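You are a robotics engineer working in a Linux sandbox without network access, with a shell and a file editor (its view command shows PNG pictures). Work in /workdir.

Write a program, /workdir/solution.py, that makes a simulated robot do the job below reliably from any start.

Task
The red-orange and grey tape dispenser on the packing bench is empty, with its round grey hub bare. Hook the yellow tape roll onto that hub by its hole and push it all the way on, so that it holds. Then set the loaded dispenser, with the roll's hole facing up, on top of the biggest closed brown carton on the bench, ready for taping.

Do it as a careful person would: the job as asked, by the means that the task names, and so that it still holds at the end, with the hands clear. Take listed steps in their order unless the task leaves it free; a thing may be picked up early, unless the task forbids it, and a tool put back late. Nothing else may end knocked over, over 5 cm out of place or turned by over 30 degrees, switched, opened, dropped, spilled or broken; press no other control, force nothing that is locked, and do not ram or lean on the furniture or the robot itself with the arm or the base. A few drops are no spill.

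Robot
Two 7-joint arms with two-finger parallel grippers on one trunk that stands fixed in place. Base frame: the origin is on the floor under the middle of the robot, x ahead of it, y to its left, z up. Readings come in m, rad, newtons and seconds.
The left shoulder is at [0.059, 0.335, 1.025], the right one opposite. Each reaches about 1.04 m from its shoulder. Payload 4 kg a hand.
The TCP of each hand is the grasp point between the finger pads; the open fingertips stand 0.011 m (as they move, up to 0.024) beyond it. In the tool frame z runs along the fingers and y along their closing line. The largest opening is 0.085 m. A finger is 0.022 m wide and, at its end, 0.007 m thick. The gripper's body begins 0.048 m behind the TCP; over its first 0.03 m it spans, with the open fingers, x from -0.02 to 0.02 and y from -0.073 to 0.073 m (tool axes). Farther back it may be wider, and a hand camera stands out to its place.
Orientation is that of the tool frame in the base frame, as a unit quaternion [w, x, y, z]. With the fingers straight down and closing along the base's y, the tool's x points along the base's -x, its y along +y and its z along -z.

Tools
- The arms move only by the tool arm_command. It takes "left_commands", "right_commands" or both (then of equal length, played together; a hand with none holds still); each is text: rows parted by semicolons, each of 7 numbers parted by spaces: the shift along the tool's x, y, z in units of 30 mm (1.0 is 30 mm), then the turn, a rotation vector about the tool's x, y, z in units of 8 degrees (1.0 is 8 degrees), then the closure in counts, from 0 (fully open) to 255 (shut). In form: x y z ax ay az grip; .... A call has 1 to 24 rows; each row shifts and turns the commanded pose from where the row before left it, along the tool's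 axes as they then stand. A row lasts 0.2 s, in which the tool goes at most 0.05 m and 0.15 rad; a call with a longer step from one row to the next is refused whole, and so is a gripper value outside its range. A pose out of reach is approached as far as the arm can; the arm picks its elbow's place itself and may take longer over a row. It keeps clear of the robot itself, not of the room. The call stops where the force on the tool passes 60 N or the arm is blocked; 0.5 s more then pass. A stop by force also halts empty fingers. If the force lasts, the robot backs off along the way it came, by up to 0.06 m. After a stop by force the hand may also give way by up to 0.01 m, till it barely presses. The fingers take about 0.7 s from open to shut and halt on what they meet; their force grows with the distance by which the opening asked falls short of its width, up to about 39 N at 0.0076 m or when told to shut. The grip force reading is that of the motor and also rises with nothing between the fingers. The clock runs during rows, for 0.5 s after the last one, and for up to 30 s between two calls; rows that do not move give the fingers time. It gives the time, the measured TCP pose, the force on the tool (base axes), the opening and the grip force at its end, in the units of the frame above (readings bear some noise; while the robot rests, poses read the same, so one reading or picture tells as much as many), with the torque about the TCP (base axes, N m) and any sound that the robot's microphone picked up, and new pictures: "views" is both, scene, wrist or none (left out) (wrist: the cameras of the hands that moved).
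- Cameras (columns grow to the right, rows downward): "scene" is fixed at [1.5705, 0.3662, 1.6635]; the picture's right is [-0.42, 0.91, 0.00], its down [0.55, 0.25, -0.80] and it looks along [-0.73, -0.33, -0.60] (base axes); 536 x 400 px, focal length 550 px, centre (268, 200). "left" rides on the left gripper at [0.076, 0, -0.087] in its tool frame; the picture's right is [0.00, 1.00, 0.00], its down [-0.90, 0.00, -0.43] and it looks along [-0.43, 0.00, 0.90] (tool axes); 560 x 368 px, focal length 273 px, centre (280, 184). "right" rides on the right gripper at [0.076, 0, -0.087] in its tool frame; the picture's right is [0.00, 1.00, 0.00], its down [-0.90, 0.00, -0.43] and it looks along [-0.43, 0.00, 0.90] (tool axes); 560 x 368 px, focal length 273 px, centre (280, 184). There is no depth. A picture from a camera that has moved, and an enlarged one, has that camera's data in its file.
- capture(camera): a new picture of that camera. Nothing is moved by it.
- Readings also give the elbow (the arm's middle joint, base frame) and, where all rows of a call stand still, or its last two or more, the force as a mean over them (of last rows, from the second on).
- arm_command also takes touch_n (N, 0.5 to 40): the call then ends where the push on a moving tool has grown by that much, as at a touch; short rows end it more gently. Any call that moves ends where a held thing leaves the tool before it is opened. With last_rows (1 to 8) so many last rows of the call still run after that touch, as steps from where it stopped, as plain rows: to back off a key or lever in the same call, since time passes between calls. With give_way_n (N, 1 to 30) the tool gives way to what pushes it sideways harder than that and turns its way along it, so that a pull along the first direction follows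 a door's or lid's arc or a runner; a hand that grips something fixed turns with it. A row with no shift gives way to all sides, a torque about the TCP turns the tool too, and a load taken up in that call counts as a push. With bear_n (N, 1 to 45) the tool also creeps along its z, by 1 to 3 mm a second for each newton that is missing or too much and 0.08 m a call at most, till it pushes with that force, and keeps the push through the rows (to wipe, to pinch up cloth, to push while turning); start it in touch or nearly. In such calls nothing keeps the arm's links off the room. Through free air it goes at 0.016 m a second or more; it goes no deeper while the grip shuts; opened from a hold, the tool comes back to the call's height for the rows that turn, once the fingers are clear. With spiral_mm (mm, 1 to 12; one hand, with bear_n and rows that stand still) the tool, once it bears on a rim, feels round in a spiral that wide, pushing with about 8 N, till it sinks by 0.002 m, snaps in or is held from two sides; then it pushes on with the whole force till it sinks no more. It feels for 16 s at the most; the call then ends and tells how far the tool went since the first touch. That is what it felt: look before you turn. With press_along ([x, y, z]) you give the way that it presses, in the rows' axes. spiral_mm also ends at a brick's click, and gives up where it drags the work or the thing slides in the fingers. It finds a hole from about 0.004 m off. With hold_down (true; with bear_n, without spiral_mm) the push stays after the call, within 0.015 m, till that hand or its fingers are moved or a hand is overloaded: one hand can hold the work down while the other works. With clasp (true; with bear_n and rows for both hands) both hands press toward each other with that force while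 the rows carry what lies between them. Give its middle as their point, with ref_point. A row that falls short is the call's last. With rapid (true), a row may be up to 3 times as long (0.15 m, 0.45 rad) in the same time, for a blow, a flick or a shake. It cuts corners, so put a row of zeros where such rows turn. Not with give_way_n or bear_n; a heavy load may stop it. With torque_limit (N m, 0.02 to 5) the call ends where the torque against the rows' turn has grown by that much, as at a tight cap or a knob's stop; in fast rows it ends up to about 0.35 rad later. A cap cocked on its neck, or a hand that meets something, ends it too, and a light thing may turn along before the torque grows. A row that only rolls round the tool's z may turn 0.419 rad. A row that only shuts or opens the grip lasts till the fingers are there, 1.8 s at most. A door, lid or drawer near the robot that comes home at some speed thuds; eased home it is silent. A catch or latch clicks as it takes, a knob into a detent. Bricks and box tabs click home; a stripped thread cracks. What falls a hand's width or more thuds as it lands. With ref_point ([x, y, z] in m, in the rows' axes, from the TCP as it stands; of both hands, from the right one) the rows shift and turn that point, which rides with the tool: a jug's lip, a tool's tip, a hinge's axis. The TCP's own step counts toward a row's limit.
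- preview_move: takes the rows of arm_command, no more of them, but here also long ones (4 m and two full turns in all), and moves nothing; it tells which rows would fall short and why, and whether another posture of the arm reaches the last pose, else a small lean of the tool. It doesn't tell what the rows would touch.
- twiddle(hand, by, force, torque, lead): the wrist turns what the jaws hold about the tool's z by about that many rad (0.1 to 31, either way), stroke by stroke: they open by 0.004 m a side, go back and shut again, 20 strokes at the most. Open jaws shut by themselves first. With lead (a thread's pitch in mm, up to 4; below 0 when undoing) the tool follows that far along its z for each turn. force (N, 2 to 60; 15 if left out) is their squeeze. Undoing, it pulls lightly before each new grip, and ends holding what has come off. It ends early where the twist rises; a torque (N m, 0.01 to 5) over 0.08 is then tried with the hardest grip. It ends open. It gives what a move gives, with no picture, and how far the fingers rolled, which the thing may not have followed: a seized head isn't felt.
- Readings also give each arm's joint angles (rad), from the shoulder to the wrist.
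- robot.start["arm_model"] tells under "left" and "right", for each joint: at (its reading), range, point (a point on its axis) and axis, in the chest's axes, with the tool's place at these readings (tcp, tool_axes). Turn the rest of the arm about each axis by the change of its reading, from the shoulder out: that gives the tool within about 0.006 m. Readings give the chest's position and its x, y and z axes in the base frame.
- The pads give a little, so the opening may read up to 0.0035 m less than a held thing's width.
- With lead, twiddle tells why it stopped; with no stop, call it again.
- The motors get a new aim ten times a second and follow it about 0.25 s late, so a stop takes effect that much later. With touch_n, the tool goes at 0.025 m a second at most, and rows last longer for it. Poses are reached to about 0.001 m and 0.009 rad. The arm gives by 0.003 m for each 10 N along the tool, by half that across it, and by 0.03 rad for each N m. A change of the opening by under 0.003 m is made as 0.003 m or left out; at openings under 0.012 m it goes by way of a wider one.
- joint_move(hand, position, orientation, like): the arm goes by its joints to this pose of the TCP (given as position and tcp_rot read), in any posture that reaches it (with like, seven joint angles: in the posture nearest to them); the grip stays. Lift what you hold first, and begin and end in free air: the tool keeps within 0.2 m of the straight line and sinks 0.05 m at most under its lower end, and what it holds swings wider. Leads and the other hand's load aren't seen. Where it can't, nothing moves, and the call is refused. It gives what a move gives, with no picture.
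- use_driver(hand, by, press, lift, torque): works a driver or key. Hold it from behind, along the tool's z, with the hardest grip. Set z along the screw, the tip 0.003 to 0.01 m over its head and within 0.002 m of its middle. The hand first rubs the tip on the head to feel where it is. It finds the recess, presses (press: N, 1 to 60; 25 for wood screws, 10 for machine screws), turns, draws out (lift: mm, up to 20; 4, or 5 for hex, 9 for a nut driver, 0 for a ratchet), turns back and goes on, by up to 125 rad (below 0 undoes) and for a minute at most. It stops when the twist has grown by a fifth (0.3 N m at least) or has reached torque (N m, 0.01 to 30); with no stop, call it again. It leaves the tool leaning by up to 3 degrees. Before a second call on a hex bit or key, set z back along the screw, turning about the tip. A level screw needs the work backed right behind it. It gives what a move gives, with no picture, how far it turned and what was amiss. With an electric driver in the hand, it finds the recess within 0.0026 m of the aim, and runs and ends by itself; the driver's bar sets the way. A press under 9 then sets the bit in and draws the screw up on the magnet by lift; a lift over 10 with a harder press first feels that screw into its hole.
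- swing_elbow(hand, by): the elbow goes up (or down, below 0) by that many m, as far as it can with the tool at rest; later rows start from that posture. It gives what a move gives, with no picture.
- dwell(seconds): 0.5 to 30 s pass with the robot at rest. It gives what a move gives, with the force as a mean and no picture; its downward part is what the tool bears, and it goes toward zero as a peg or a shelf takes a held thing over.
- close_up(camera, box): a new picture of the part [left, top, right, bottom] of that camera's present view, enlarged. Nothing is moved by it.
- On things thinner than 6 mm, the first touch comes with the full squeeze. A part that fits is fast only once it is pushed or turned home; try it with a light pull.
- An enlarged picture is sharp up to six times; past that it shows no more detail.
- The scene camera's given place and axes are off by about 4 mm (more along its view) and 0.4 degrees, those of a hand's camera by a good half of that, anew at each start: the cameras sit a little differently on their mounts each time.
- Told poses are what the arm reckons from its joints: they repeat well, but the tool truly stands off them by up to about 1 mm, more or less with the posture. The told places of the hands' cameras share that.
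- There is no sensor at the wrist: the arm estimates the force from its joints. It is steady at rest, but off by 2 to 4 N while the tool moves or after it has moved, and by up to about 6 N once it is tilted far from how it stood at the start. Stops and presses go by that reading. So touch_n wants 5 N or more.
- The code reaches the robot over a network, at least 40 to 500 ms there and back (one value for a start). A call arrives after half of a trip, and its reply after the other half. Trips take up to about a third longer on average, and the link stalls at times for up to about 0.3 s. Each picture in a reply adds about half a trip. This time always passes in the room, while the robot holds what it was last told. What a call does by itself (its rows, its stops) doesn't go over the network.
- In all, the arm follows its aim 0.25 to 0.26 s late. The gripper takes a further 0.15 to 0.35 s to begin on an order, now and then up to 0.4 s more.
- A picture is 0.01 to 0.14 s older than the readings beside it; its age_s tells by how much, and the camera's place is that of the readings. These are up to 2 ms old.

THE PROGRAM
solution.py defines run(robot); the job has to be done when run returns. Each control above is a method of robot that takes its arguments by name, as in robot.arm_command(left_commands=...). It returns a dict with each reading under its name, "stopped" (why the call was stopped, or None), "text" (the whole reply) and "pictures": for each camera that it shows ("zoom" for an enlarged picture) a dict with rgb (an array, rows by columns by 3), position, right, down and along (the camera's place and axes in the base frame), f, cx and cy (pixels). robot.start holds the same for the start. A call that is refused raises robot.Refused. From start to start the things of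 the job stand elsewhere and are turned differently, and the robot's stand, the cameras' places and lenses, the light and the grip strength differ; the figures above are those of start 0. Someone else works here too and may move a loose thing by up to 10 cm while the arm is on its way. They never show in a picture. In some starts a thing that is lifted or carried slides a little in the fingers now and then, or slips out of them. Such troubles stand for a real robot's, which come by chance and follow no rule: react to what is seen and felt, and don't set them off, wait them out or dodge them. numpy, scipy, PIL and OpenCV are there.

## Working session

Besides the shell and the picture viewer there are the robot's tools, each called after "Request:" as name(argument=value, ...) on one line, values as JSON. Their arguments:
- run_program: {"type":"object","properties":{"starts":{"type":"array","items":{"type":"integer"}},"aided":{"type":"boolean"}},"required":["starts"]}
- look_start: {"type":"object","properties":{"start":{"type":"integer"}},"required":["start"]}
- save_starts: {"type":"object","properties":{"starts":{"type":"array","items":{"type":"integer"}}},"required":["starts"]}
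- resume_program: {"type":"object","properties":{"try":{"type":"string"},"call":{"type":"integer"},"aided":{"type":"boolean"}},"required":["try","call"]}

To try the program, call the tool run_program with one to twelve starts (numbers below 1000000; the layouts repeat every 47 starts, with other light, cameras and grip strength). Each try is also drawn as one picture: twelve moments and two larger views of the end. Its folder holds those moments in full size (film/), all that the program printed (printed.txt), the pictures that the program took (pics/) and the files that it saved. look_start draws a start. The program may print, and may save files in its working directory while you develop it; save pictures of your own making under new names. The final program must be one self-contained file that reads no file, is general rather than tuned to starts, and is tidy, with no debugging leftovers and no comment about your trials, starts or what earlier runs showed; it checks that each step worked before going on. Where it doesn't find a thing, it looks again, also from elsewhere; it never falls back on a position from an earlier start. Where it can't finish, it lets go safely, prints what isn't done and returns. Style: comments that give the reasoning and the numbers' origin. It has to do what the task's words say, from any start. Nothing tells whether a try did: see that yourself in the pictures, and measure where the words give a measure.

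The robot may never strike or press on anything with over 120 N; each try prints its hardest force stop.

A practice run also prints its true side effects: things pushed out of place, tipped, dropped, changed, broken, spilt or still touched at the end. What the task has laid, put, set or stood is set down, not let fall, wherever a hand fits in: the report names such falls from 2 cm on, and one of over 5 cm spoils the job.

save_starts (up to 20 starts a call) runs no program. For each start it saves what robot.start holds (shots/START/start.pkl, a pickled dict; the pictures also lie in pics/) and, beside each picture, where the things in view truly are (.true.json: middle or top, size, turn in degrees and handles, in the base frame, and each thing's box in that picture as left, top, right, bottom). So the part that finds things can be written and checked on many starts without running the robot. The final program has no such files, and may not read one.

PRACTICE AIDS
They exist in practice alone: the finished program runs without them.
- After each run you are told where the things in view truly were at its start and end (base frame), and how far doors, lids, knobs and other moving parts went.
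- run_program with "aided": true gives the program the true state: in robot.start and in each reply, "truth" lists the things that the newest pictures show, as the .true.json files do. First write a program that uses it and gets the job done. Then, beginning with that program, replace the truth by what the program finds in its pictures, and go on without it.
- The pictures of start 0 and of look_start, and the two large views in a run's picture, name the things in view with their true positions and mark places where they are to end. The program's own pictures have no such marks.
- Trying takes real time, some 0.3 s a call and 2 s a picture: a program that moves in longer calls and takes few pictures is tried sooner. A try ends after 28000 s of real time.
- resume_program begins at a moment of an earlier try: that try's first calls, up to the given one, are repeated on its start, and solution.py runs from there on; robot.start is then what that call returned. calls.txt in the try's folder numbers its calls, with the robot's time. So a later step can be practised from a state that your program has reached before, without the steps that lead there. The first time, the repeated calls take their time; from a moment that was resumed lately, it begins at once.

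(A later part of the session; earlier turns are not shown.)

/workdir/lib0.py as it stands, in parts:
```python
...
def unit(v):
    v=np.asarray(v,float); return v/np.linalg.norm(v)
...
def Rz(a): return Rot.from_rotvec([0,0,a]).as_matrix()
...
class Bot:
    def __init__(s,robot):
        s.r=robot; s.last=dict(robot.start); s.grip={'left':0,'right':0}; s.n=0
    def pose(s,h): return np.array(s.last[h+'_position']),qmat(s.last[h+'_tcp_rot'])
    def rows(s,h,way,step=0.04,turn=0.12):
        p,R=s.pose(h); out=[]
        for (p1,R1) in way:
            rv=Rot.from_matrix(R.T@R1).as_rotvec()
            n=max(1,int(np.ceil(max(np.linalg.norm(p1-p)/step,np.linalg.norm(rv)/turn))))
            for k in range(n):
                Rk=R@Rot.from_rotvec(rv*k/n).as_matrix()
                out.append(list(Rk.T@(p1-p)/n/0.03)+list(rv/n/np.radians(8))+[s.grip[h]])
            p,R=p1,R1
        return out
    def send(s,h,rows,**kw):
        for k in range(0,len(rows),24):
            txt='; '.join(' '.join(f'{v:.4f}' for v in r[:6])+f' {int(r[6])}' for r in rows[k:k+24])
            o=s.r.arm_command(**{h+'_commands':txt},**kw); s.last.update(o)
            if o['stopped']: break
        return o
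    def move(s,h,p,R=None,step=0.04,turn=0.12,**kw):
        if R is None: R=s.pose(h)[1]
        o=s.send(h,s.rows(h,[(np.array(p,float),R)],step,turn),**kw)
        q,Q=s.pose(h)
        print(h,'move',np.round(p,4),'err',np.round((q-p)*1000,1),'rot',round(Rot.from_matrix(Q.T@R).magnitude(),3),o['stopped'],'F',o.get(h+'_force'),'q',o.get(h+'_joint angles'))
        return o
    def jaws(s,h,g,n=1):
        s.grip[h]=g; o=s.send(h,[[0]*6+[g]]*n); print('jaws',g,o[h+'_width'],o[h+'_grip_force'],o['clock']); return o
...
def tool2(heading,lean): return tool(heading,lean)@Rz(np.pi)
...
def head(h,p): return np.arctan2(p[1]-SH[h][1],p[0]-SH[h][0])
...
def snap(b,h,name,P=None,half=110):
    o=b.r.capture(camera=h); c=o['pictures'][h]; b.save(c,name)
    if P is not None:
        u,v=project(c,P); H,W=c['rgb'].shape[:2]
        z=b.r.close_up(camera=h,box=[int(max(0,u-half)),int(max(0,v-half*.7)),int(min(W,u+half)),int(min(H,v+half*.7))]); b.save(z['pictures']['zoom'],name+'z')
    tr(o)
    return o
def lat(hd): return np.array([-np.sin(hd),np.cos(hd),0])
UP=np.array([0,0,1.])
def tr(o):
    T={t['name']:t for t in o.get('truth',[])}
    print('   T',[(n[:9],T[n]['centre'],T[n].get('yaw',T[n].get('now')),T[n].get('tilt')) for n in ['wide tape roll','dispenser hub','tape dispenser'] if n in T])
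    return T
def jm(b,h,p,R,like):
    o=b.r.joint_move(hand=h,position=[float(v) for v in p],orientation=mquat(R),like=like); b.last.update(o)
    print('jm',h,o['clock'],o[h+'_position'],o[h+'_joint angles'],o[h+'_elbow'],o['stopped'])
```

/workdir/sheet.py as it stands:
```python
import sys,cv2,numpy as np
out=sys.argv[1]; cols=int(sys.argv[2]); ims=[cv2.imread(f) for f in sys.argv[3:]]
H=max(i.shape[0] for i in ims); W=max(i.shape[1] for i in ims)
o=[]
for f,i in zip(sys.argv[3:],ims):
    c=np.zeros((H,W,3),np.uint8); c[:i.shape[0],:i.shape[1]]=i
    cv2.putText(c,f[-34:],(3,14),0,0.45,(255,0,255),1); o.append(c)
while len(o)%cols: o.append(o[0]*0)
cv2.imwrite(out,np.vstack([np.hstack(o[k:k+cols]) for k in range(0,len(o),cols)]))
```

Request:
run_program(starts=[0], aided=true)

```text
start 0: the program ran to its end; ended at 62 s after 45 calls; force stops 0; side effects: none; picture: runs/006_start0/film.png
truly, at the start (base frame, m): dispenser hub middle [0.86, 0.073, 0.743], turned to -0.0 degrees (shut 0.0, open 360.0); tape dispenser middle [0.852, 0.053, 0.749], turned -169.0 degrees; big carton middle [0.838, -0.158, 0.775], turned -161.0 degrees; wide tape roll middle [0.72, 0.23, 0.74], turned -90.0 degrees
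truly, at the end (base frame, m): dispenser hub middle [0.863, 0.073, 0.743], turned to -2.4 degrees (shut 0.0, open 360.0); tape dispenser middle [0.856, 0.053, 0.749], turned -166.0 degrees; big carton middle [0.838, -0.158, 0.775], turned -161.0 degrees; wide tape roll middle [0.863, 0.073, 0.743], turned -96.0 degrees; packing carton right flap middle [0.98, 0.331, 0.866], turned to 5.0 degrees (shut -90.0, open 60.0); packing carton front flap middle [0.92, 0.415, 0.87], turned to 6.0 degrees (shut -90.0, open 60.0); packing carton middle [0.98, 0.415, 0.773], turned -90.0 degrees; packing carton left flap middle [0.98, 0.5, 0.866], turned to 7.0 degrees (shut -90.0, open 60.0)
truly, parts that move: dispenser hub turns from 0 (shut) to 360 (open) degrees: -0 at the start, -3.4 to -0 on the way, -2.4 at the end; packing carton front flap turns from -90 (shut) to 60 (open) degrees: 6 at the start, 6 to 6 on the way, 6 at the end; packing carton right flap turns from -90 (shut) to 60 (open) degrees: 5 at the start, 5 to 5 on the way, 5 at the end; packing carton left flap turns from -90 (shut) to 60 (open) degrees: 7 at the start, 7 to 7 on the way, 7 at the end; parcel scale tare button slides from 0 (shut) to 2 (open) mm: -0 at the start, -0 to -0 on the way, -0 at the end
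105, 0.904, 0.162, 0.471, -0.08]
left move [0.8584 0.0735 0.789 ] err [ 0.5 -0.1  0.7] rot 0.008 None F [1.0, -0.3, -0.2] q [0.264, 1.162, -0.11, 0.915, 0.161, 0.457, -0.079]
left move [0.8584 0.0735 0.786 ] err [1.2 0.2 3. ] rot 0.01 None F [0.4, -0.7, 1.3] q [0.276, 1.162, -0.089, 0.918, 0.164, 0.449, -0.098]
left move [0.8584 0.0735 0.783 ] err [ 1.  -0.1  5.5] rot 0.007 None F [0.1, -0.5, 4.6] q [0.272, 1.164, -0.096, 0.916, 0.164, 0.449, -0.087]
left move [0.8584 0.0735 0.78  ] err [ 1.2 -0.1  8.3] rot 0.007 None F [-2.3, 0.9, 13.2] q [0.271, 1.166, -0.098, 0.913, 0.162, 0.45, -0.087]
left move [0.8584 0.0735 0.777 ] err [ 1.3 -0.2 11.2] rot 0.009 None F [-6.6, 1.8, 23.4] q [0.272, 1.166, -0.094, 0.911, 0.162, 0.45, -0.091]
left move [0.8584 0.0735 0.774 ] err [ 2.6 -0.1 14.8] rot 0.018 stopped in row 5 (left hand): the arm was blocked (hand on something outside); the commanded pose is now the measured one F [-0.8, 0.5, 0.9] q [0.267, 1.162, -0.099, 0.922, 0.161, 0.435, -0.08]
clock: 59.9
left_position: [0.861, 0.0734, 0.7888]
left_tcp_rot: [0.049, 0.939, -0.153, 0.305]
left_force: [-0.8, 0.5, 0.9]
left_moment: [-0.18, 0.04, 0.23]
left_width: 0.0848
left_grip_force: 0.8
left_joint angles: [0.267, 1.162, -0.099, 0.922, 0.161, 0.435, -0.08]
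left_elbow: [0.434, 0.233, 1.1921]
right_position: [0.62, -0.3298, 1.0504]
right_tcp_rot: [-0.001, 0.954, 0.002, 0.3]
right_force: [2.7, 1.6, 0.3]
right_moment: [-0.1, 0.41, -0.13]
right_width: 0.0851
right_grip_force: 0.1
right_joint angles: [-0.091, 0.237, -0.106, 1.761, 0.051, 0.536, -0.037]
right_elbow: [0.157, -0.3439, 1.4339]
left joints allow a turn about the tool's z of: [3.665, -3.665]
chest position: [0.0001, -0.0, 1.0248]
chest axes: [[1.0, 0.0, 0.0], [0.0, 1.0, 0.0], [0.0, 0.0, 1.0]]
stops so far: 1
stopped in row 5 (left hand): the arm was blocked (hand on something outside); the commanded pose is now the measured one
   T [('wide tape', [0.863, 0.073, 0.743], -95.0, 0), ('dispenser', [0.863, 0.073, 0.743], -1.5, None), ('tape disp', [0.856, 0.053, 0.749], -166.0, 0)]
   T [('wide tape', [0.863, 0.073, 0.743], -95.0, 0), ('dispenser', [0.863, 0.073, 0.743], -1.3, None), ('tape disp', [0.856, 0.053, 0.749], -166.0, 0)]
left move [0.86  0.073 0.861] err [-0.2 -0.3 -1.4] rot 0.004 None F [-0.3, -1.2, -2.1] q [0.271, 1.079, -0.108, 0.859, 0.15, 0.6, -0.077]
   T [('wide tape', [0.863, 0.073, 0.743], -96.0, 0), ('dispenser', [0.863, 0.073, 0.743], -2.4, None), ('tape disp', [0.856, 0.053, 0.749], -166.0, 0)]
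```

```bash
cd /workdir; grep -e move -e jaws -e "T \[" -e jm -e sound -e click runs/006_start0/printed.txt | cut -c1-210; python3 sheet.py v/a.png 3 $(ls runs/006_start0/pics/*.png | grep -v -e 000_ -e scene)
```

```text
jm left 9.3 [0.6203, 0.2997, 1.0502] [0.072, 0.234, -0.003, 1.768, 0.087, 0.529, -0.134] [0.1571, 0.3277, 1.4339] None
jm right 17.4 [0.6197, -0.3297, 1.0498] [-0.091, 0.237, -0.106, 1.763, 0.051, 0.536, -0.038] [0.157, -0.3439, 1.4339] None
left move [0.7275 0.2774 0.822 ] err [-0.9  0.1 -0.6] rot 0.007 None F [-1.8, 0.6, -1.6] q [-0.021, 0.792, -0.11, 1.681, 0.101, 0.07, 0.026]
left move [0.7275 0.2774 0.762 ] err [0.1 0.3 0. ] rot 0.004 None F [-0.6, 0.5, -0.5] q [-0.012, 0.909, -0.091, 1.696, 0.103, -0.073, 0.028]
jaws 255 0.0253 38.4 24.3
left move [0.7275 0.2774 0.862 ] err [-0.9  0.7 -0.6] rot 0.004 None F [1.2, 0.1, -4.6] q [-0.037, 0.721, -0.129, 1.669, 0.099, 0.147, 0.028]
   T [('wide tape', [0.722, 0.232, 0.84], -88.0, 1), ('dispenser', [0.86, 0.073, 0.743], -0.0, None), ('tape disp', [0.852, 0.053, 0.749], -169.0, 0)]
left move [0.8749 0.1186 0.858 ] err [-0.3 -1.6  0.2] rot 0.007 None F [0.3, -1.2, -2.7] q [0.173, 1.089, -0.176, 0.848, 0.157, 0.604, 0.014]
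   T [('wide tape', [0.863, 0.073, 0.836], -97.0, 1), ('dispenser', [0.86, 0.073, 0.743], -0.0, None), ('tape disp', [0.852, 0.053, 0.749], -169.0, 0)]
   T [('wide tape', [0.863, 0.073, 0.836], -97.0, 1), ('dispenser', [0.86, 0.073, 0.743], -0.0, None), ('tape disp', [0.852, 0.053, 0.749], -169.0, 0)]
left move [0.8719 0.1186 0.836 ] err [0.6 1.  0.4] rot 0.004 None F [0.4, 0.7, -3.6] q [0.176, 1.107, -0.162, 0.881, 0.161, 0.553, -0.002]
   T [('wide tape', [0.861, 0.075, 0.813], -97.0, 0), ('dispenser', [0.86, 0.073, 0.743], -0.0, None), ('tape disp', [0.852, 0.053, 0.749], -169.0, 0)]
left move [0.8719 0.1186 0.828 ] err [-0.2 -0.2 -0.9] rot 0.003 None F [0.6, 0.5, -3.7] q [0.18, 1.117, -0.159, 0.892, 0.161, 0.532, -0.005]
left move [0.8719 0.1186 0.825 ] err [ 0.2 -0.6  1.1] rot 0.01 None F [-0.8, 0.2, -2.5] q [0.168, 1.122, -0.178, 0.887, 0.157, 0.534, 0.016]
left move [0.8719 0.1186 0.822 ] err [-0.3  1.1 -0.7] rot 0.007 None F [-0.2, 0.6, -2.7] q [0.176, 1.121, -0.161, 0.906, 0.162, 0.51, 0.0]
left move [0.8719 0.1186 0.819 ] err [ 0.5  0.2 -0.1] rot 0.003 None F [-1.3, -0.7, -3.5] q [0.176, 1.129, -0.162, 0.888, 0.161, 0.524, 0.0]
left move [0.8719 0.1186 0.816 ] err [-0.4 -0.1  0.4] rot 0.005 None F [-0.6, -0.3, -3.1] q [0.18, 1.131, -0.157, 0.895, 0.162, 0.518, -0.003]
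left move [0.8719 0.1186 0.813 ] err [-0.3 -0.1  0.3] rot 0.004 None F [-0.9, -0.1, -2.8] q [0.18, 1.136, -0.157, 0.894, 0.162, 0.515, -0.002]
left move [0.8719 0.1186 0.81  ] err [ 0.7 -0.7 -1. ] rot 0.004 None F [0.6, 0.4, -2.8] q [0.178, 1.141, -0.161, 0.901, 0.161, 0.497, 0.0]
left move [0.8719 0.1186 0.807 ] err [0.3 0.3 0.4] rot 0.002 None F [-1.2, 0.0, -3.2] q [0.178, 1.141, -0.157, 0.902, 0.162, 0.494, -0.002]
left move [0.8719 0.1186 0.804 ] err [-0.4 -0.   0.2] rot 0.003 None F [0.5, -1.0, -3.7] q [0.178, 1.145, -0.155, 0.908, 0.162, 0.487, -0.002]
left move [0.8719 0.1186 0.801 ] err [-0.2  0.1  2.9] rot 0.003 None F [-1.0, -0.8, 0.4] q [0.176, 1.147, -0.159, 0.906, 0.162, 0.485, 0.002]
left move [0.8719 0.1186 0.798 ] err [ 1.7 -0.8  5.7] rot 0.002 None F [-3.2, -0.4, 6.4] q [0.182, 1.154, -0.155, 0.887, 0.161, 0.499, -0.003]
left move [0.8719 0.1186 0.795 ] err [ 1.5 -0.5  8.5] rot 0.007 None F [-3.5, -1.3, 12.0] q [0.176, 1.152, -0.159, 0.901, 0.161, 0.482, 0.002]
left move [0.8719 0.1186 0.792 ] err [ 2.2 -0.6 11.3] rot 0.016 None F [-4.4, 1.5, 22.8] q [0.169, 1.154, -0.169, 0.902, 0.161, 0.475, 0.016]
   T [('wide tape', [0.862, 0.074, 0.781], -98.0, 1), ('dispenser', [0.863, 0.073, 0.743], -3.4, None), ('tape disp', [0.856, 0.053, 0.75], -166.0, 0)]
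   T [('wide tape', [0.862, 0.074, 0.781], -98.0, 1), ('dispenser', [0.863, 0.073, 0.743], -3.4, None), ('tape disp', [0.856, 0.053, 0.75], -166.0, 0)]
jaws 130 0.0424 0.1 44.4
   T [('wide tape', [0.863, 0.073, 0.742], -96.0, 0), ('dispenser', [0.863, 0.073, 0.743], -3.2, None), ('tape disp', [0.856, 0.053, 0.749], -166.0, 0)]
left move [0.8737 0.118  0.8541] err [ -5.3   2.1 -30.9] rot 0.025 None F [0.3, -0.5, -3.2] q [0.183, 1.122, -0.154, 0.876, 0.155, 0.567, -0.003]
left move [0.86  0.073 0.861] err [ 1.2 -0.1  2.1] rot 0.005 None F [0.5, -0.6, -1.7] q [0.269, 1.079, -0.115, 0.848, 0.157, 0.613, -0.08]
   T [('wide tape', [0.863, 0.073, 0.742], -96.0, 0), ('dispenser', [0.863, 0.073, 0.743], -3.2, None), ('tape disp', [0.856, 0.053, 0.749], -166.0, 0)]
   T [('wide tape', [0.863, 0.073, 0.742], -96.0, 0), ('dispenser', [0.863, 0.073, 0.743], -3.2, None), ('tape disp', [0.856, 0.053, 0.749], -166.0, 0)]
left move [0.8584 0.0735 0.792 ] err [ 0.3 -0.  -1.6] rot 0.005 None F [-0.8, 0.1, -0.8] q [0.269, 1.162, -0.105, 0.904, 0.162, 0.471, -0.08]
left move [0.8584 0.0735 0.789 ] err [ 0.5 -0.1  0.7] rot 0.008 None F [1.0, -0.3, -0.2] q [0.264, 1.162, -0.11, 0.915, 0.161, 0.457, -0.079]
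left move [0.8584 0.0735 0.786 ] err [1.2 0.2 3. ] rot 0.01 None F [0.4, -0.7, 1.3] q [0.276, 1.162, -0.089, 0.918, 0.164, 0.449, -0.098]
left move [0.8584 0.0735 0.783 ] err [ 1.  -0.1  5.5] rot 0.007 None F [0.1, -0.5, 4.6] q [0.272, 1.164, -0.096, 0.916, 0.164, 0.449, -0.087]
left move [0.8584 0.0735 0.78  ] err [ 1.2 -0.1  8.3] rot 0.007 None F [-2.3, 0.9, 13.2] q [0.271, 1.166, -0.098, 0.913, 0.162, 0.45, -0.087]
left move [0.8584 0.0735 0.777 ] err [ 1.3 -0.2 11.2] rot 0.009 None F [-6.6, 1.8, 23.4] q [0.272, 1.166, -0.094, 0.911, 0.162, 0.45, -0.091]
left move [0.8584 0.0735 0.774 ] err [ 2.6 -0.1 14.8] rot 0.018 stopped in row 5 (left hand): the arm was blocked (hand on something outside); the commanded pose is now the measured one F [-0.8, 0.5, 0.9] q [0.
   T [('wide tape', [0.863, 0.073, 0.743], -95.0, 0), ('dispenser', [0.863, 0.073, 0.743], -1.5, None), ('tape disp', [0.856, 0.053, 0.749], -166.0, 0)]
   T [('wide tape', [0.863, 0.073, 0.743], -95.0, 0), ('dispenser', [0.863, 0.073, 0.743], -1.3, None), ('tape disp', [0.856, 0.053, 0.749], -166.0, 0)]
left move [0.86  0.073 0.861] err [-0.2 -0.3 -1.4] rot 0.004 None F [-0.3, -1.2, -2.1] q [0.271, 1.079, -0.108, 0.859, 0.15, 0.6, -0.077]
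   T [('wide tape', [0.863, 0.073, 0.743], -96.0, 0), ('dispenser', [0.863, 0.073, 0.743], -2.4, None), ('tape disp', [0.856, 0.053, 0.749], -166.0, 0)]
```

View /workdir/v/a.png

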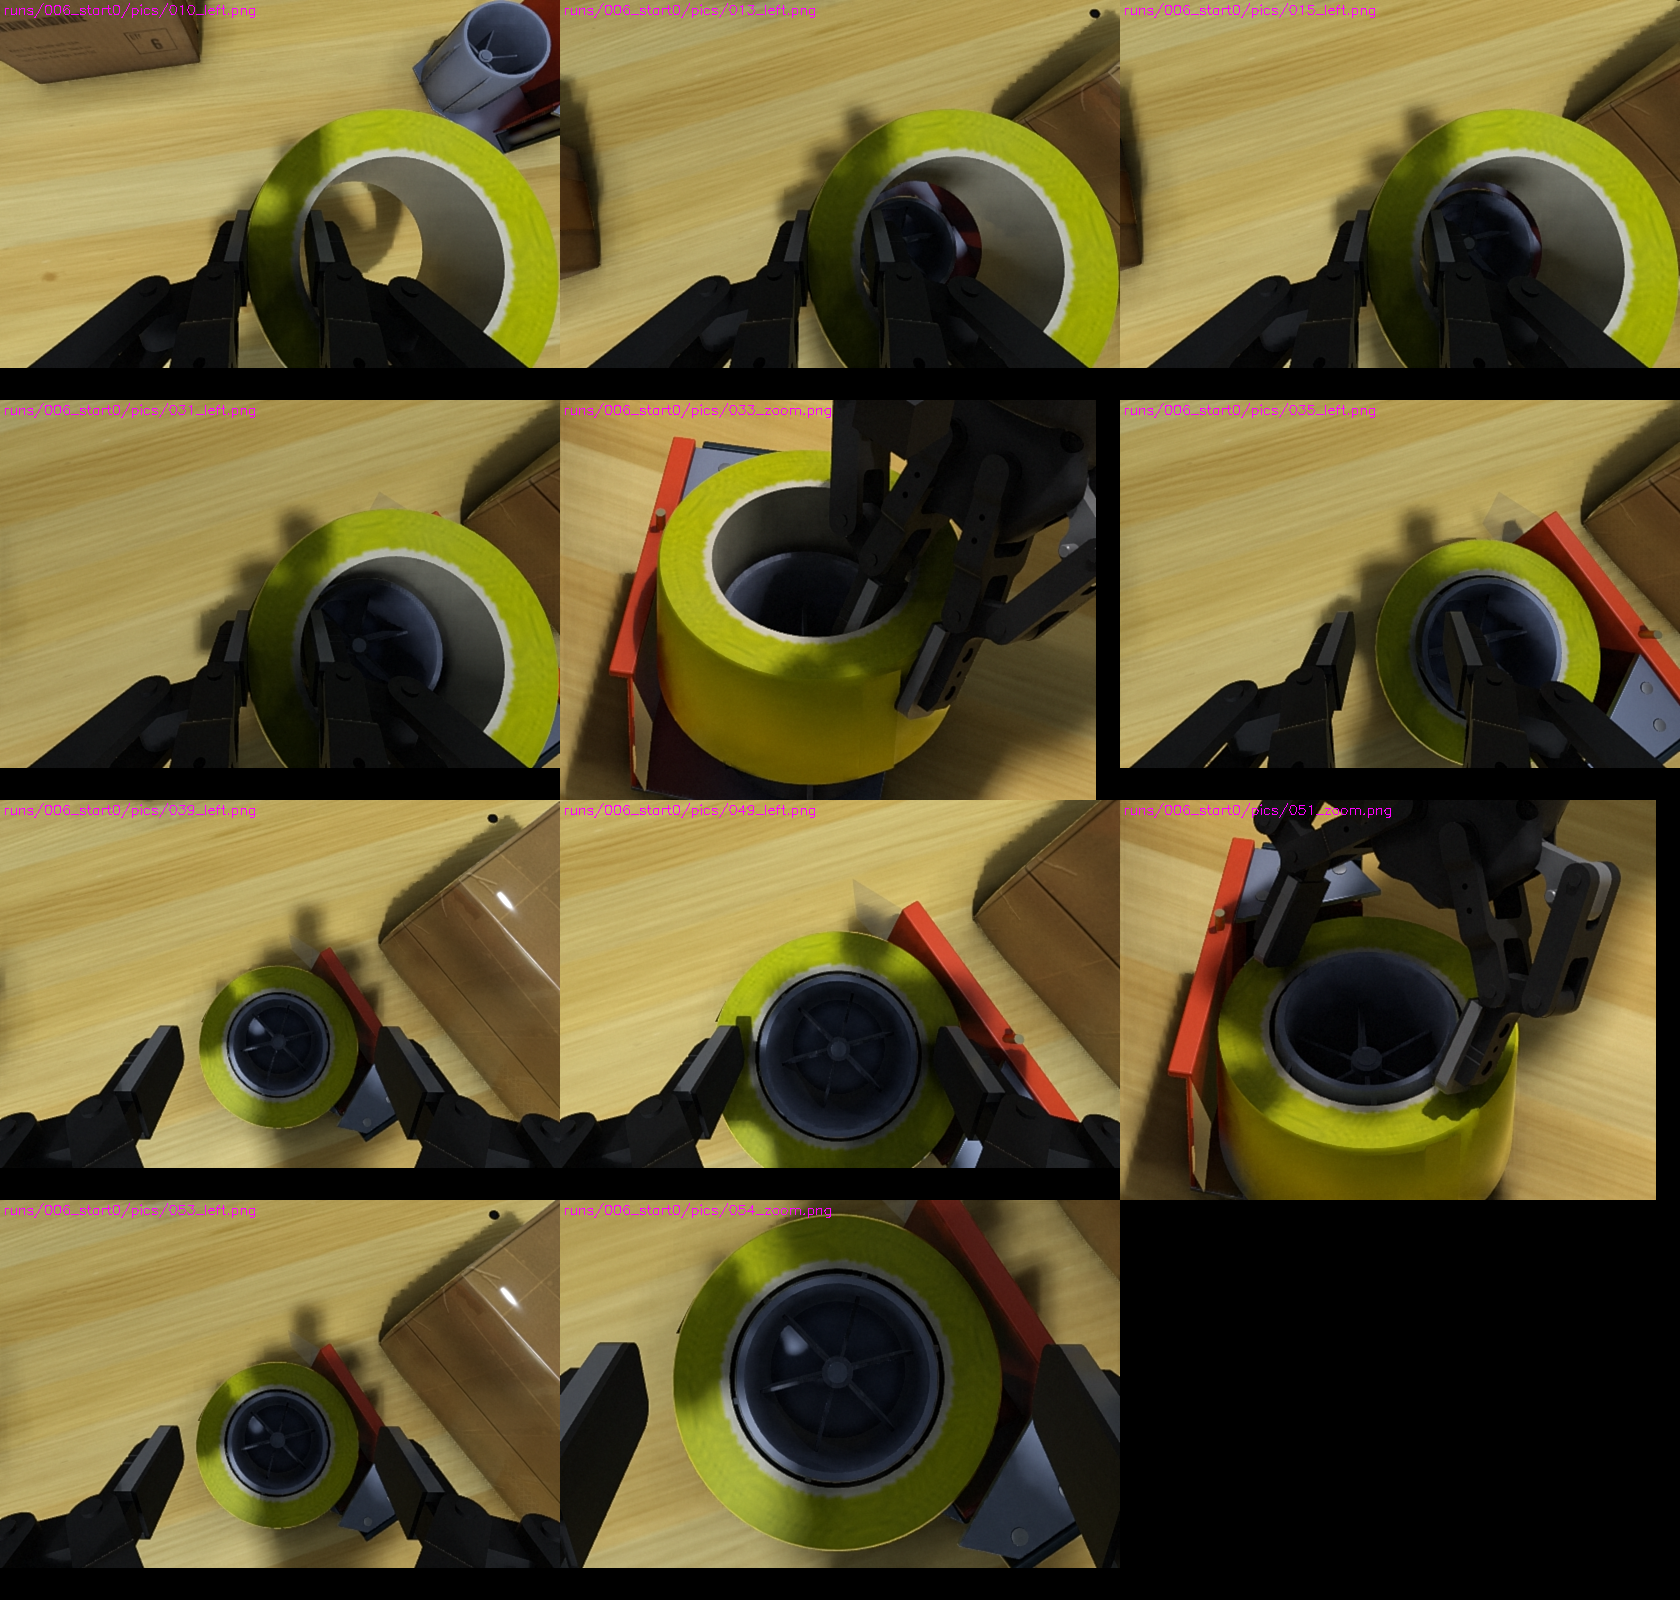

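```bash
cd /workdir; tail -22 runs/006_start0/calls.txt | tr '\n' ';'; python3 - <<'E'
s=open('lib0.py').read()
s=s.replace("s.r=robot; s.last=dict(robot.start);","s.r=robot; s.last=dict(robot.start); s.cmd={};")
s=s.replace("p,R=s.pose(h); out=[]","p,R=s.cmd.get(h) or s.pose(h); out=[]; s.cmd[h]=way[-1]")
s=s.replace("""            if o['stopped']: break
""","""            for l in o['text'].split('\\n'):
                if not l.startswith(('clock','left_','right_','chest','left joints','right joints')): print('    !',l)
            if o['stopped'] or 'bear_n' in kw: s.cmd[h]=None
            if o['stopped']: break
""")
s=s.replace("like=like); b.last.update(o)","like=like); b.last.update(o); b.cmd[h]=None")
open('lib0.py','w').write(s)
E
cat > e3.py <<'E'
def run(robot):
    b=Bot(robot)
    T=tr(robot.capture(camera='left'))
    hub=np.array(T['dispenser hub']['centre']); hub[2]=0.776
    ln=np.radians(35); hd=head('left',hub); R=tool2(hd,ln)
    b.move('left',np.r_[hub[:2]-0.003*R[:2,2],0.80],R)
    b.move('left',np.r_[hub[:2]-0.003*R[:2,2],0.77],R,step=0.005,touch_n=5)
    for f in [5,10,20,30,45]:
        o=b.send('left',[[0]*7]*8,bear_n=f,press_along=list(R.T@-UP)); print(f,o['clock'],o['left_position'],o['left_force'])
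        tr(robot.capture(camera='left'))
    b.move('left',hub+UP*0.1,R)
    b.move('left',[0.62,0.35,1.0],tool2(0,ln))
    ln=np.radians(50); hd=head('right',hub); R=tool2(hd,ln)
    g=hub+lat(hd)*0.044+UP*(-0.019+0.023*np.cos(ln)+0.011*np.sin(ln))-0.004*unit(np.r_[R[:2,2],0])
    b.grip['right']=105
    b.move('right',g+UP*0.16,R); snap(b,'right','a',hub)
    b.move('right',g+UP*0.05,R); snap(b,'right','b')
    b.move('right',g,R,step=0.01,touch_n=8); snap(b,'right','c')
    b.jaws('right',255); snap(b,'right','d'); snap(b,'scene','sd',hub,50)
    b.move('right',g+UP*0.03,R,step=0.01); snap(b,'right','e')
    b.move('right',g+UP*0.16,R,step=0.02); snap(b,'right','f'); snap(b,'scene','sf',hub+UP*0.15,50)
    c=np.array([0.838,-0.158,0.776+0.13]); hd2=head('right',c); Q=Rz(hd2-hd)
    g2=c+Q@(g-hub)
    b.move('right',g2+UP*0.03,Q@R,step=0.02); snap(b,'right','g')
    b.move('right',g2-UP*0.02,Q@R,step=0.005,touch_n=8); snap(b,'right','h')
    b.jaws('right',105)
    b.move('right',g2+UP*0.08,Q@R,step=0.02); snap(b,'right','i')
E
cat lib0.py e3.py > solution.py
```

```text
24 41.8 s arm_command;25 41.8 s capture;26 41.9 s capture;27 42.0 s close_up;28 44.4 s arm_command;29 44.5 s capture;30 45.5 s arm_command;31 47.0 s arm_command;32 47.1 s capture;33 52.5 s arm_command;34 53.2 s arm_command;35 54.2 s arm_command;36 55.4 s arm_command;37 56.5 s arm_command;38 57.9 s arm_command;39 59.9 s arm_command;40 60.0 s capture;41 60.1 s capture;42 60.2 s close_up;43 61.3 s arm_command;44 61.4 s capture;45 61.5 s close_up;
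```

Request:
resume_program(try="006_start0", call=32, aided=true)

```text
start 0: the program ran to its end; ended at 93 s after 39 calls; force stops 0; side effects: none; picture: runs/007_start0/film.png
truly, at the start (base frame, m): dispenser hub middle [0.86, 0.073, 0.743], turned to -0.0 degrees (shut 0.0, open 360.0); tape dispenser middle [0.852, 0.053, 0.749], turned -169.0 degrees; big carton middle [0.838, -0.158, 0.775], turned -161.0 degrees; wide tape roll middle [0.72, 0.23, 0.74], turned -90.0 degrees
truly, at the end (base frame, m): dispenser hub middle [0.841, -0.156, 0.873], turned to -19.7 degrees (shut 0.0, open 360.0); tape dispenser middle [0.832, -0.175, 0.879], turned -174.0 degrees; big carton middle [0.838, -0.158, 0.775], turned -161.0 degrees; wide tape roll middle [0.841, -0.156, 0.873], turned -121.0 degrees; packing carton front flap middle [0.92, 0.415, 0.87], turned to 6.0 degrees (shut -90.0, open 60.0); packing carton right flap middle [0.98, 0.331, 0.866], turned to 5.0 degrees (shut -90.0, open 60.0); paper strip middle [1.115, -0.167, 0.711], its own corners [[1.095, -0.162, 0.71], [1.132, -0.177, 0.71], [1.135, -0.172, 0.71], [1.098, -0.157, 0.71]], 100% lying open; packing carton left flap middle [0.98, 0.5, 0.866], turned to 7.0 degrees (shut -90.0, open 60.0); packing carton middle [0.98, 0.415, 0.773], turned -90.0 degrees
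truly, parts that move: dispenser hub turns from 0 (shut) to 360 (open) degrees: -0 at the start, -19.7 to -0 on the way, -19.7 at the end; packing carton front flap turns from -90 (shut) to 60 (open) degrees: 6 at the start, 6 to 6 on the way, 6 at the end; packing carton right flap turns from -90 (shut) to 60 (open) degrees: 5 at the start, 5 to 5 on the way, 5 at the end; packing carton left flap turns from -90 (shut) to 60 (open) degrees: 7 at the start, 7 to 7 on the way, 7 at the end; parcel scale tare button slides from 0 (shut) to 2 (open) mm: -0 at the start, -0 to -0 on the way, -0 at the end; packing carton back flap turns from -90 (shut) to 60 (open) degrees: 4 at the start, 4 to 4 on the way, 4 at the end
, 0)]
    ! stops so far: 1
jaws 255 0.032 38.1 79.6
   T [('wide tape', [0.868, 0.077, 0.743], -106.0, 0), ('dispenser', [0.867, 0.077, 0.743], -13.0, None), ('tape disp', [0.861, 0.056, 0.75], -166.0, 0)]
   T [('wide tape', [0.868, 0.077, 0.743], -106.0, 0), ('dispenser', [0.867, 0.077, 0.743], -13.1, None), ('tape disp', [0.861, 0.056, 0.75], -166.0, 0)]
    ! stops so far: 1
right move [0.8395 0.1104 0.8102] err [ 1.8 -1.3 -0.7] rot 0.005 None F [4.7, -2.3, -5.8] q [0.531, 1.204, 0.014, 0.929, 0.239, 0.14, -0.286]
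   T [('wide tape', [0.867, 0.076, 0.769], -106.0, 0), ('dispenser', [0.866, 0.076, 0.768], -12.5, None), ('tape disp', [0.86, 0.055, 0.775], -166.0, 0)]
    ! stops so far: 1
right move [0.8395 0.1104 0.9402] err [ 1.5 -1.4 -2.3] rot 0.005 None F [3.2, -1.1, -4.9] q [0.503, 1.037, -0.063, 0.867, 0.229, 0.37, -0.218]
   T [('wide tape', [0.866, 0.076, 0.898], -106.0, 0), ('dispenser', [0.866, 0.076, 0.897], -12.5, None), ('tape disp', [0.859, 0.056, 0.904], -166.0, 0)]
   T [('wide tape', [0.866, 0.076, 0.898], -106.0, 0), ('dispenser', [0.866, 0.076, 0.897], -12.5, None), ('tape disp', [0.859, 0.056, 0.904], -166.0, 0)]
    ! stops so far: 1
right move [ 0.8244 -0.116   0.9402] err [ 0.4 -0.6 -0.9] rot 0.004 None F [3.3, -1.7, -4.4] q [0.326, 0.794, 0.063, 1.391, 0.206, 0.089, -0.281]
   T [('wide tape', [0.841, -0.155, 0.899], -120.0, 1), ('dispenser', [0.841, -0.155, 0.898], -13.6, None), ('tape disp', [0.83, -0.174, 0.905], -179.0, 1)]
    ! stops so far: 1
    ! stopped in row 10 (right hand): the force on the tool changed by as much as was asked; the commanded pose now lies on the row's line, as far along as the tool got
right move [ 0.8244 -0.116   0.8902] err [ 1.4 -1.3 23.5] rot 0.016 stopped in row 10 (right hand): the force on the tool changed by as much as was asked; the commanded pose now lies on the row's line, as far along as the tool got F [4.2, -0.4, -1.0] q [0.356, 0.833, 0.112, 1.421, 0.19, 0.01, -0.297]
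   T [('wide tape', [0.842, -0.156, 0.873], -121.0, 0), ('dispenser', [0.842, -0.156, 0.873], -16.7, None), ('tape disp', [0.831, -0.174, 0.88], -177.0, 0)]
    ! stops so far: 1
jaws 105 0.0499 0.1 91.1
    ! stops so far: 1
right move [ 0.8244 -0.116   0.9902] err [-0.3 -0.1 -0.4] rot 0.003 None F [2.7, -0.1, 1.0] q [0.305, 0.73, 0.024, 1.337, 0.202, 0.209, -0.251]
   T [('wide tape', [0.841, -0.156, 0.873], -121.0, 0), ('dispenser', [0.841, -0.156, 0.873], -19.7, None), ('tape disp', [0.832, -0.175, 0.879], -174.0, 0)]
```

```bash
cd /workdir; grep -v "stops so" runs/007_start0/printed.txt | head -42| cut -c1-260; python3 sheet.py v/a.png 3 $(ls runs/007_start0/pics/*.png | grep -v -e 000_ -e scene -e left | tail -12)
```

```text
   T [('wide tape', [0.863, 0.073, 0.742], -96.0, 0), ('dispenser', [0.863, 0.073, 0.743], -3.2, None), ('tape disp', [0.856, 0.053, 0.749], -166.0, 0)]
left move [0.8614 0.0735 0.8   ] err [0.1 0.1 0. ] rot 0.006 None F [0.9, 0.1, -1.3] q [0.265, 1.154, -0.108, 0.895, 0.162, 0.483, -0.079]
    ! heard: snap
    ! stopped in row 5 (left hand): the force on the tool changed by as much as was asked; the commanded pose now lies on the row's line, as far along as the tool got
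left move [0.8614 0.0735 0.77  ] err [ 0.3 -0.1 18.9] rot 0.006 stopped in row 5 (left hand): the force on the tool changed by as much as was asked; the commanded pose now lies on the row's line, as far along as the tool got F [-0.6, -0.4, 2.1] q [0.265, 1.169
5 51.9 [0.8619, 0.0733, 0.7888] [-3.1, 0.4, 4.8]
   T [('wide tape', [0.863, 0.073, 0.743], -96.0, 0), ('dispenser', [0.863, 0.073, 0.743], -3.1, None), ('tape disp', [0.856, 0.053, 0.749], -166.0, 0)]
10 54.1 [0.8624, 0.0733, 0.7886] [-3.4, 0.4, 10.1]
   T [('wide tape', [0.863, 0.073, 0.743], -96.0, 0), ('dispenser', [0.863, 0.073, 0.743], -3.0, None), ('tape disp', [0.857, 0.053, 0.749], -166.0, 0)]
20 56.4 [0.8639, 0.0727, 0.7883] [-7.5, 3.0, 19.6]
   T [('wide tape', [0.865, 0.073, 0.743], -96.0, 0), ('dispenser', [0.865, 0.073, 0.743], -2.8, None), ('tape disp', [0.858, 0.052, 0.749], -166.0, 0)]
30 58.6 [0.867, 0.0719, 0.7884] [-10.6, 2.4, 29.8]
   T [('wide tape', [0.868, 0.072, 0.743], -96.0, 0), ('dispenser', [0.868, 0.072, 0.743], -2.6, None), ('tape disp', [0.861, 0.052, 0.749], -167.0, 0)]
    ! stopped in row 8 (left hand): the arm was blocked (hand on something outside); the commanded pose is now the measured one
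45 61.4 [0.8717, 0.0706, 0.7889] [-0.1, -1.2, 1.0]
   T [('wide tape', [0.873, 0.07, 0.743], -96.0, 0), ('dispenser', [0.873, 0.07, 0.743], -1.9, None), ('tape disp', [0.866, 0.05, 0.749], -167.0, 0)]
left move [0.863 0.073 0.876] err [-0.8 -0.2 -3.4] rot 0.007 None F [0.2, 1.8, -2.0] q [0.265, 1.066, -0.117, 0.845, 0.148, 0.621, -0.063]
left move [0.62 0.35 1.  ] err [ 0.6 -0.9 -2.6] rot 0.002 None F [-0.3, -0.7, -1.4] q [-0.155, 0.302, -0.133, 1.866, 0.049, 0.363, 0.0]
right move [0.8395 0.1104 0.9402] err [ 0.9 -1.1  0.8] rot 0.003 None F [4.3, -1.9, -1.1] q [0.501, 1.033, -0.07, 0.869, 0.25, 0.374, -0.232]
   T [('wide tape', [0.873, 0.07, 0.743], -96.0, 0), ('dispenser', [0.873, 0.07, 0.743], -2.6, None), ('tape disp', [0.866, 0.05, 0.749], -167.0, 0)]
right move [0.8395 0.1104 0.8302] err [ 1.8 -0.7  3.9] rot 0.01 None F [4.2, -0.9, 0.5] q [0.527, 1.168, 0.005, 0.935, 0.246, 0.161, -0.286]
   T [('wide tape', [0.873, 0.07, 0.743], -96.0, 0), ('dispenser', [0.873, 0.07, 0.743], -2.6, None), ('tape disp', [0.866, 0.05, 0.749], -167.0, 0)]
right move [0.8395 0.1104 0.7802] err [ 3.1 -1.7  3.7] rot 0.007 None F [4.3, -3.3, 5.0] q [0.538, 1.248, 0.037, 0.92, 0.237, 0.099, -0.3]
   T [('wide tape', [0.873, 0.07, 0.743], -97.0, 0), ('dispenser', [0.873, 0.07, 0.743], -3.5, None), ('tape disp', [0.866, 0.05, 0.749], -167.0, 0)]
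jaws 255 0.032 38.1 79.6
   T [('wide tape', [0.868, 0.077, 0.743], -106.0, 0), ('dispenser', [0.867, 0.077, 0.743], -13.0, None), ('tape disp', [0.861, 0.056, 0.75], -166.0, 0)]
   T [('wide tape', [0.868, 0.077, 0.743], -106.0, 0), ('dispenser', [0.867, 0.077, 0.743], -13.1, None), ('tape disp', [0.861, 0.056, 0.75], -166.0, 0)]
right move [0.8395 0.1104 0.8102] err [ 1.8 -1.3 -0.7] rot 0.005 None F [4.7, -2.3, -5.8] q [0.531, 1.204, 0.014, 0.929, 0.239, 0.14, -0.286]
   T [('wide tape', [0.867, 0.076, 0.769], -106.0, 0), ('dispenser', [0.866, 0.076, 0.768], -12.5, None), ('tape disp', [0.86, 0.055, 0.775], -166.0, 0)]
right move [0.8395 0.1104 0.9402] err [ 1.5 -1.4 -2.3] rot 0.005 None F [3.2, -1.1, -4.9] q [0.503, 1.037, -0.063, 0.867, 0.229, 0.37, -0.218]
   T [('wide tape', [0.866, 0.076, 0.898], -106.0, 0), ('dispenser', [0.866, 0.076, 0.897], -12.5, None), ('tape disp', [0.859, 0.056, 0.904], -166.0, 0)]
   T [('wide tape', [0.866, 0.076, 0.898], -106.0, 0), ('dispenser', [0.866, 0.076, 0.897], -12.5, None), ('tape disp', [0.859, 0.056, 0.904], -166.0, 0)]
right move [ 0.8244 -0.116   0.9402] err [ 0.4 -0.6 -0.9] rot 0.004 None F [3.3, -1.7, -4.4] q [0.326, 0.794, 0.063, 1.391, 0.206, 0.089, -0.281]
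   T [('wide tape', [0.841, -0.155, 0.899], -120.0, 1), ('dispenser', [0.841, -0.155, 0.898], -13.6, None), ('tape disp', [0.83, -0.174, 0.905], -179.0, 1)]
    ! stopped in row 10 (right hand): the force on the tool changed by as much as was asked; the commanded pose now lies on the row's line, as far along as the tool got
right move [ 0.8244 -0.116   0.8902] err [ 1.4 -1.3 23.5] rot 0.016 stopped in row 10 (right hand): the force on the tool changed by as much as was asked; the commanded pose now lies on the row's line, as far along as the tool got F [4.2, -0.4, -1.0] q [0.356,
   T [('wide tape', [0.842, -0.156, 0.873], -121.0, 0), ('dispenser', [0.842, -0.156, 0.873], -16.7, None), ('tape disp', [0.831, -0.174, 0.88], -177.0, 0)]
jaws 105 0.0499 0.1 91.1
right move [ 0.8244 -0.116   0.9902] err [-0.3 -0.1 -0.4] rot 0.003 None F [2.7, -0.1, 1.0] q [0.305, 0.73, 0.024, 1.337, 0.202, 0.209, -0.251]
   T [('wide tape', [0.841, -0.156, 0.873], -121.0, 0), ('dispenser', [0.841, -0.156, 0.873], -19.7, None), ('tape disp', [0.832, -0.175, 0.879], -174.0, 0)]
```

View /workdir/v/a.png

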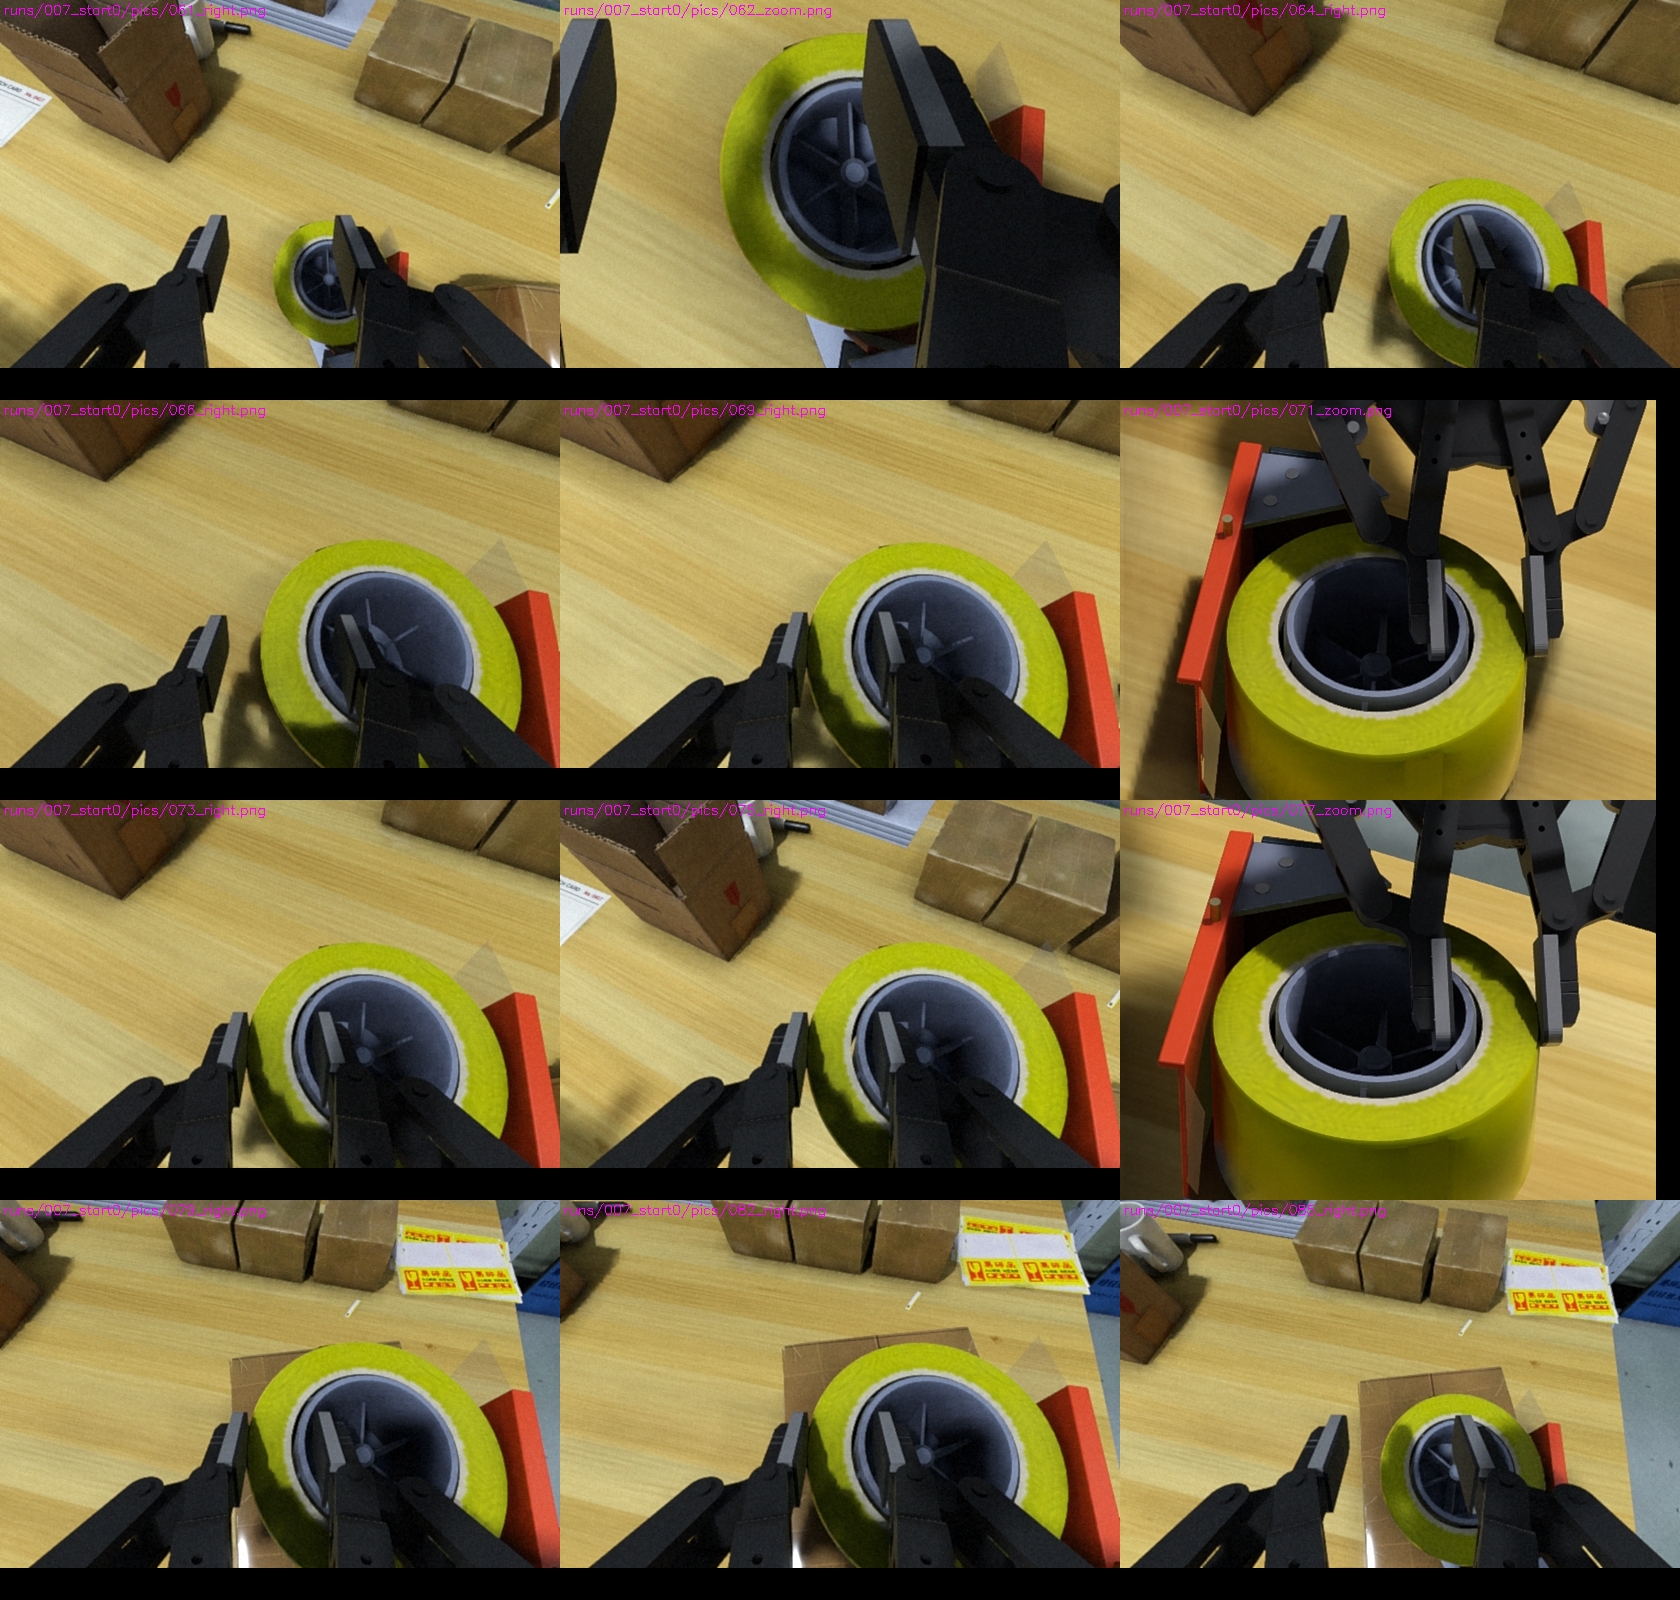

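```bash
cd /workdir; tail -3 runs/007_start0/calls.txt | tr '\n' ';'; cat > e4.py <<'E'
def run(robot):
    b=Bot(robot); b.grip['right']=90
    T=tr(robot.capture(camera='right'))
    hub=np.array(T['dispenser hub']['centre']); hub[2]+=0.033
    hd=np.radians(T['tape dispenser']['yaw']+180); ln=np.radians(20); R=tool2(hd,ln)
    g=hub-lat(hd)*0.050+UP*(-0.019+0.022*np.cos(ln)+0.011*np.sin(ln))-0.004*unit(np.r_[R[:2,2],0])
    b.move('right',g+UP*0.06,R)
    b.move('right',g,R,step=0.01,touch_n=8)
    b.jaws('right',255); snap(b,'right','a')
    b.move('right',g+UP*0.1,R,step=0.01); snap(b,'right','a')
    p=np.array([0.7,-0.25,1.2])
    for a in [60,100,140,175]:
        b.move('right',p+UP*(0.1 if a>100 else 0)-np.array([0.1,0,0])*(a>120),tool2(hd,np.radians(a)),turn=0.08); snap(b,'right','a')
    robot.dwell(seconds=2); snap(b,'right','a'); snap(b,'scene','a')
E
cat lib0.py e4.py > solution.py
```

```text
69 91.1 s arm_command;70 92.4 s arm_command;71 92.5 s capture;
```

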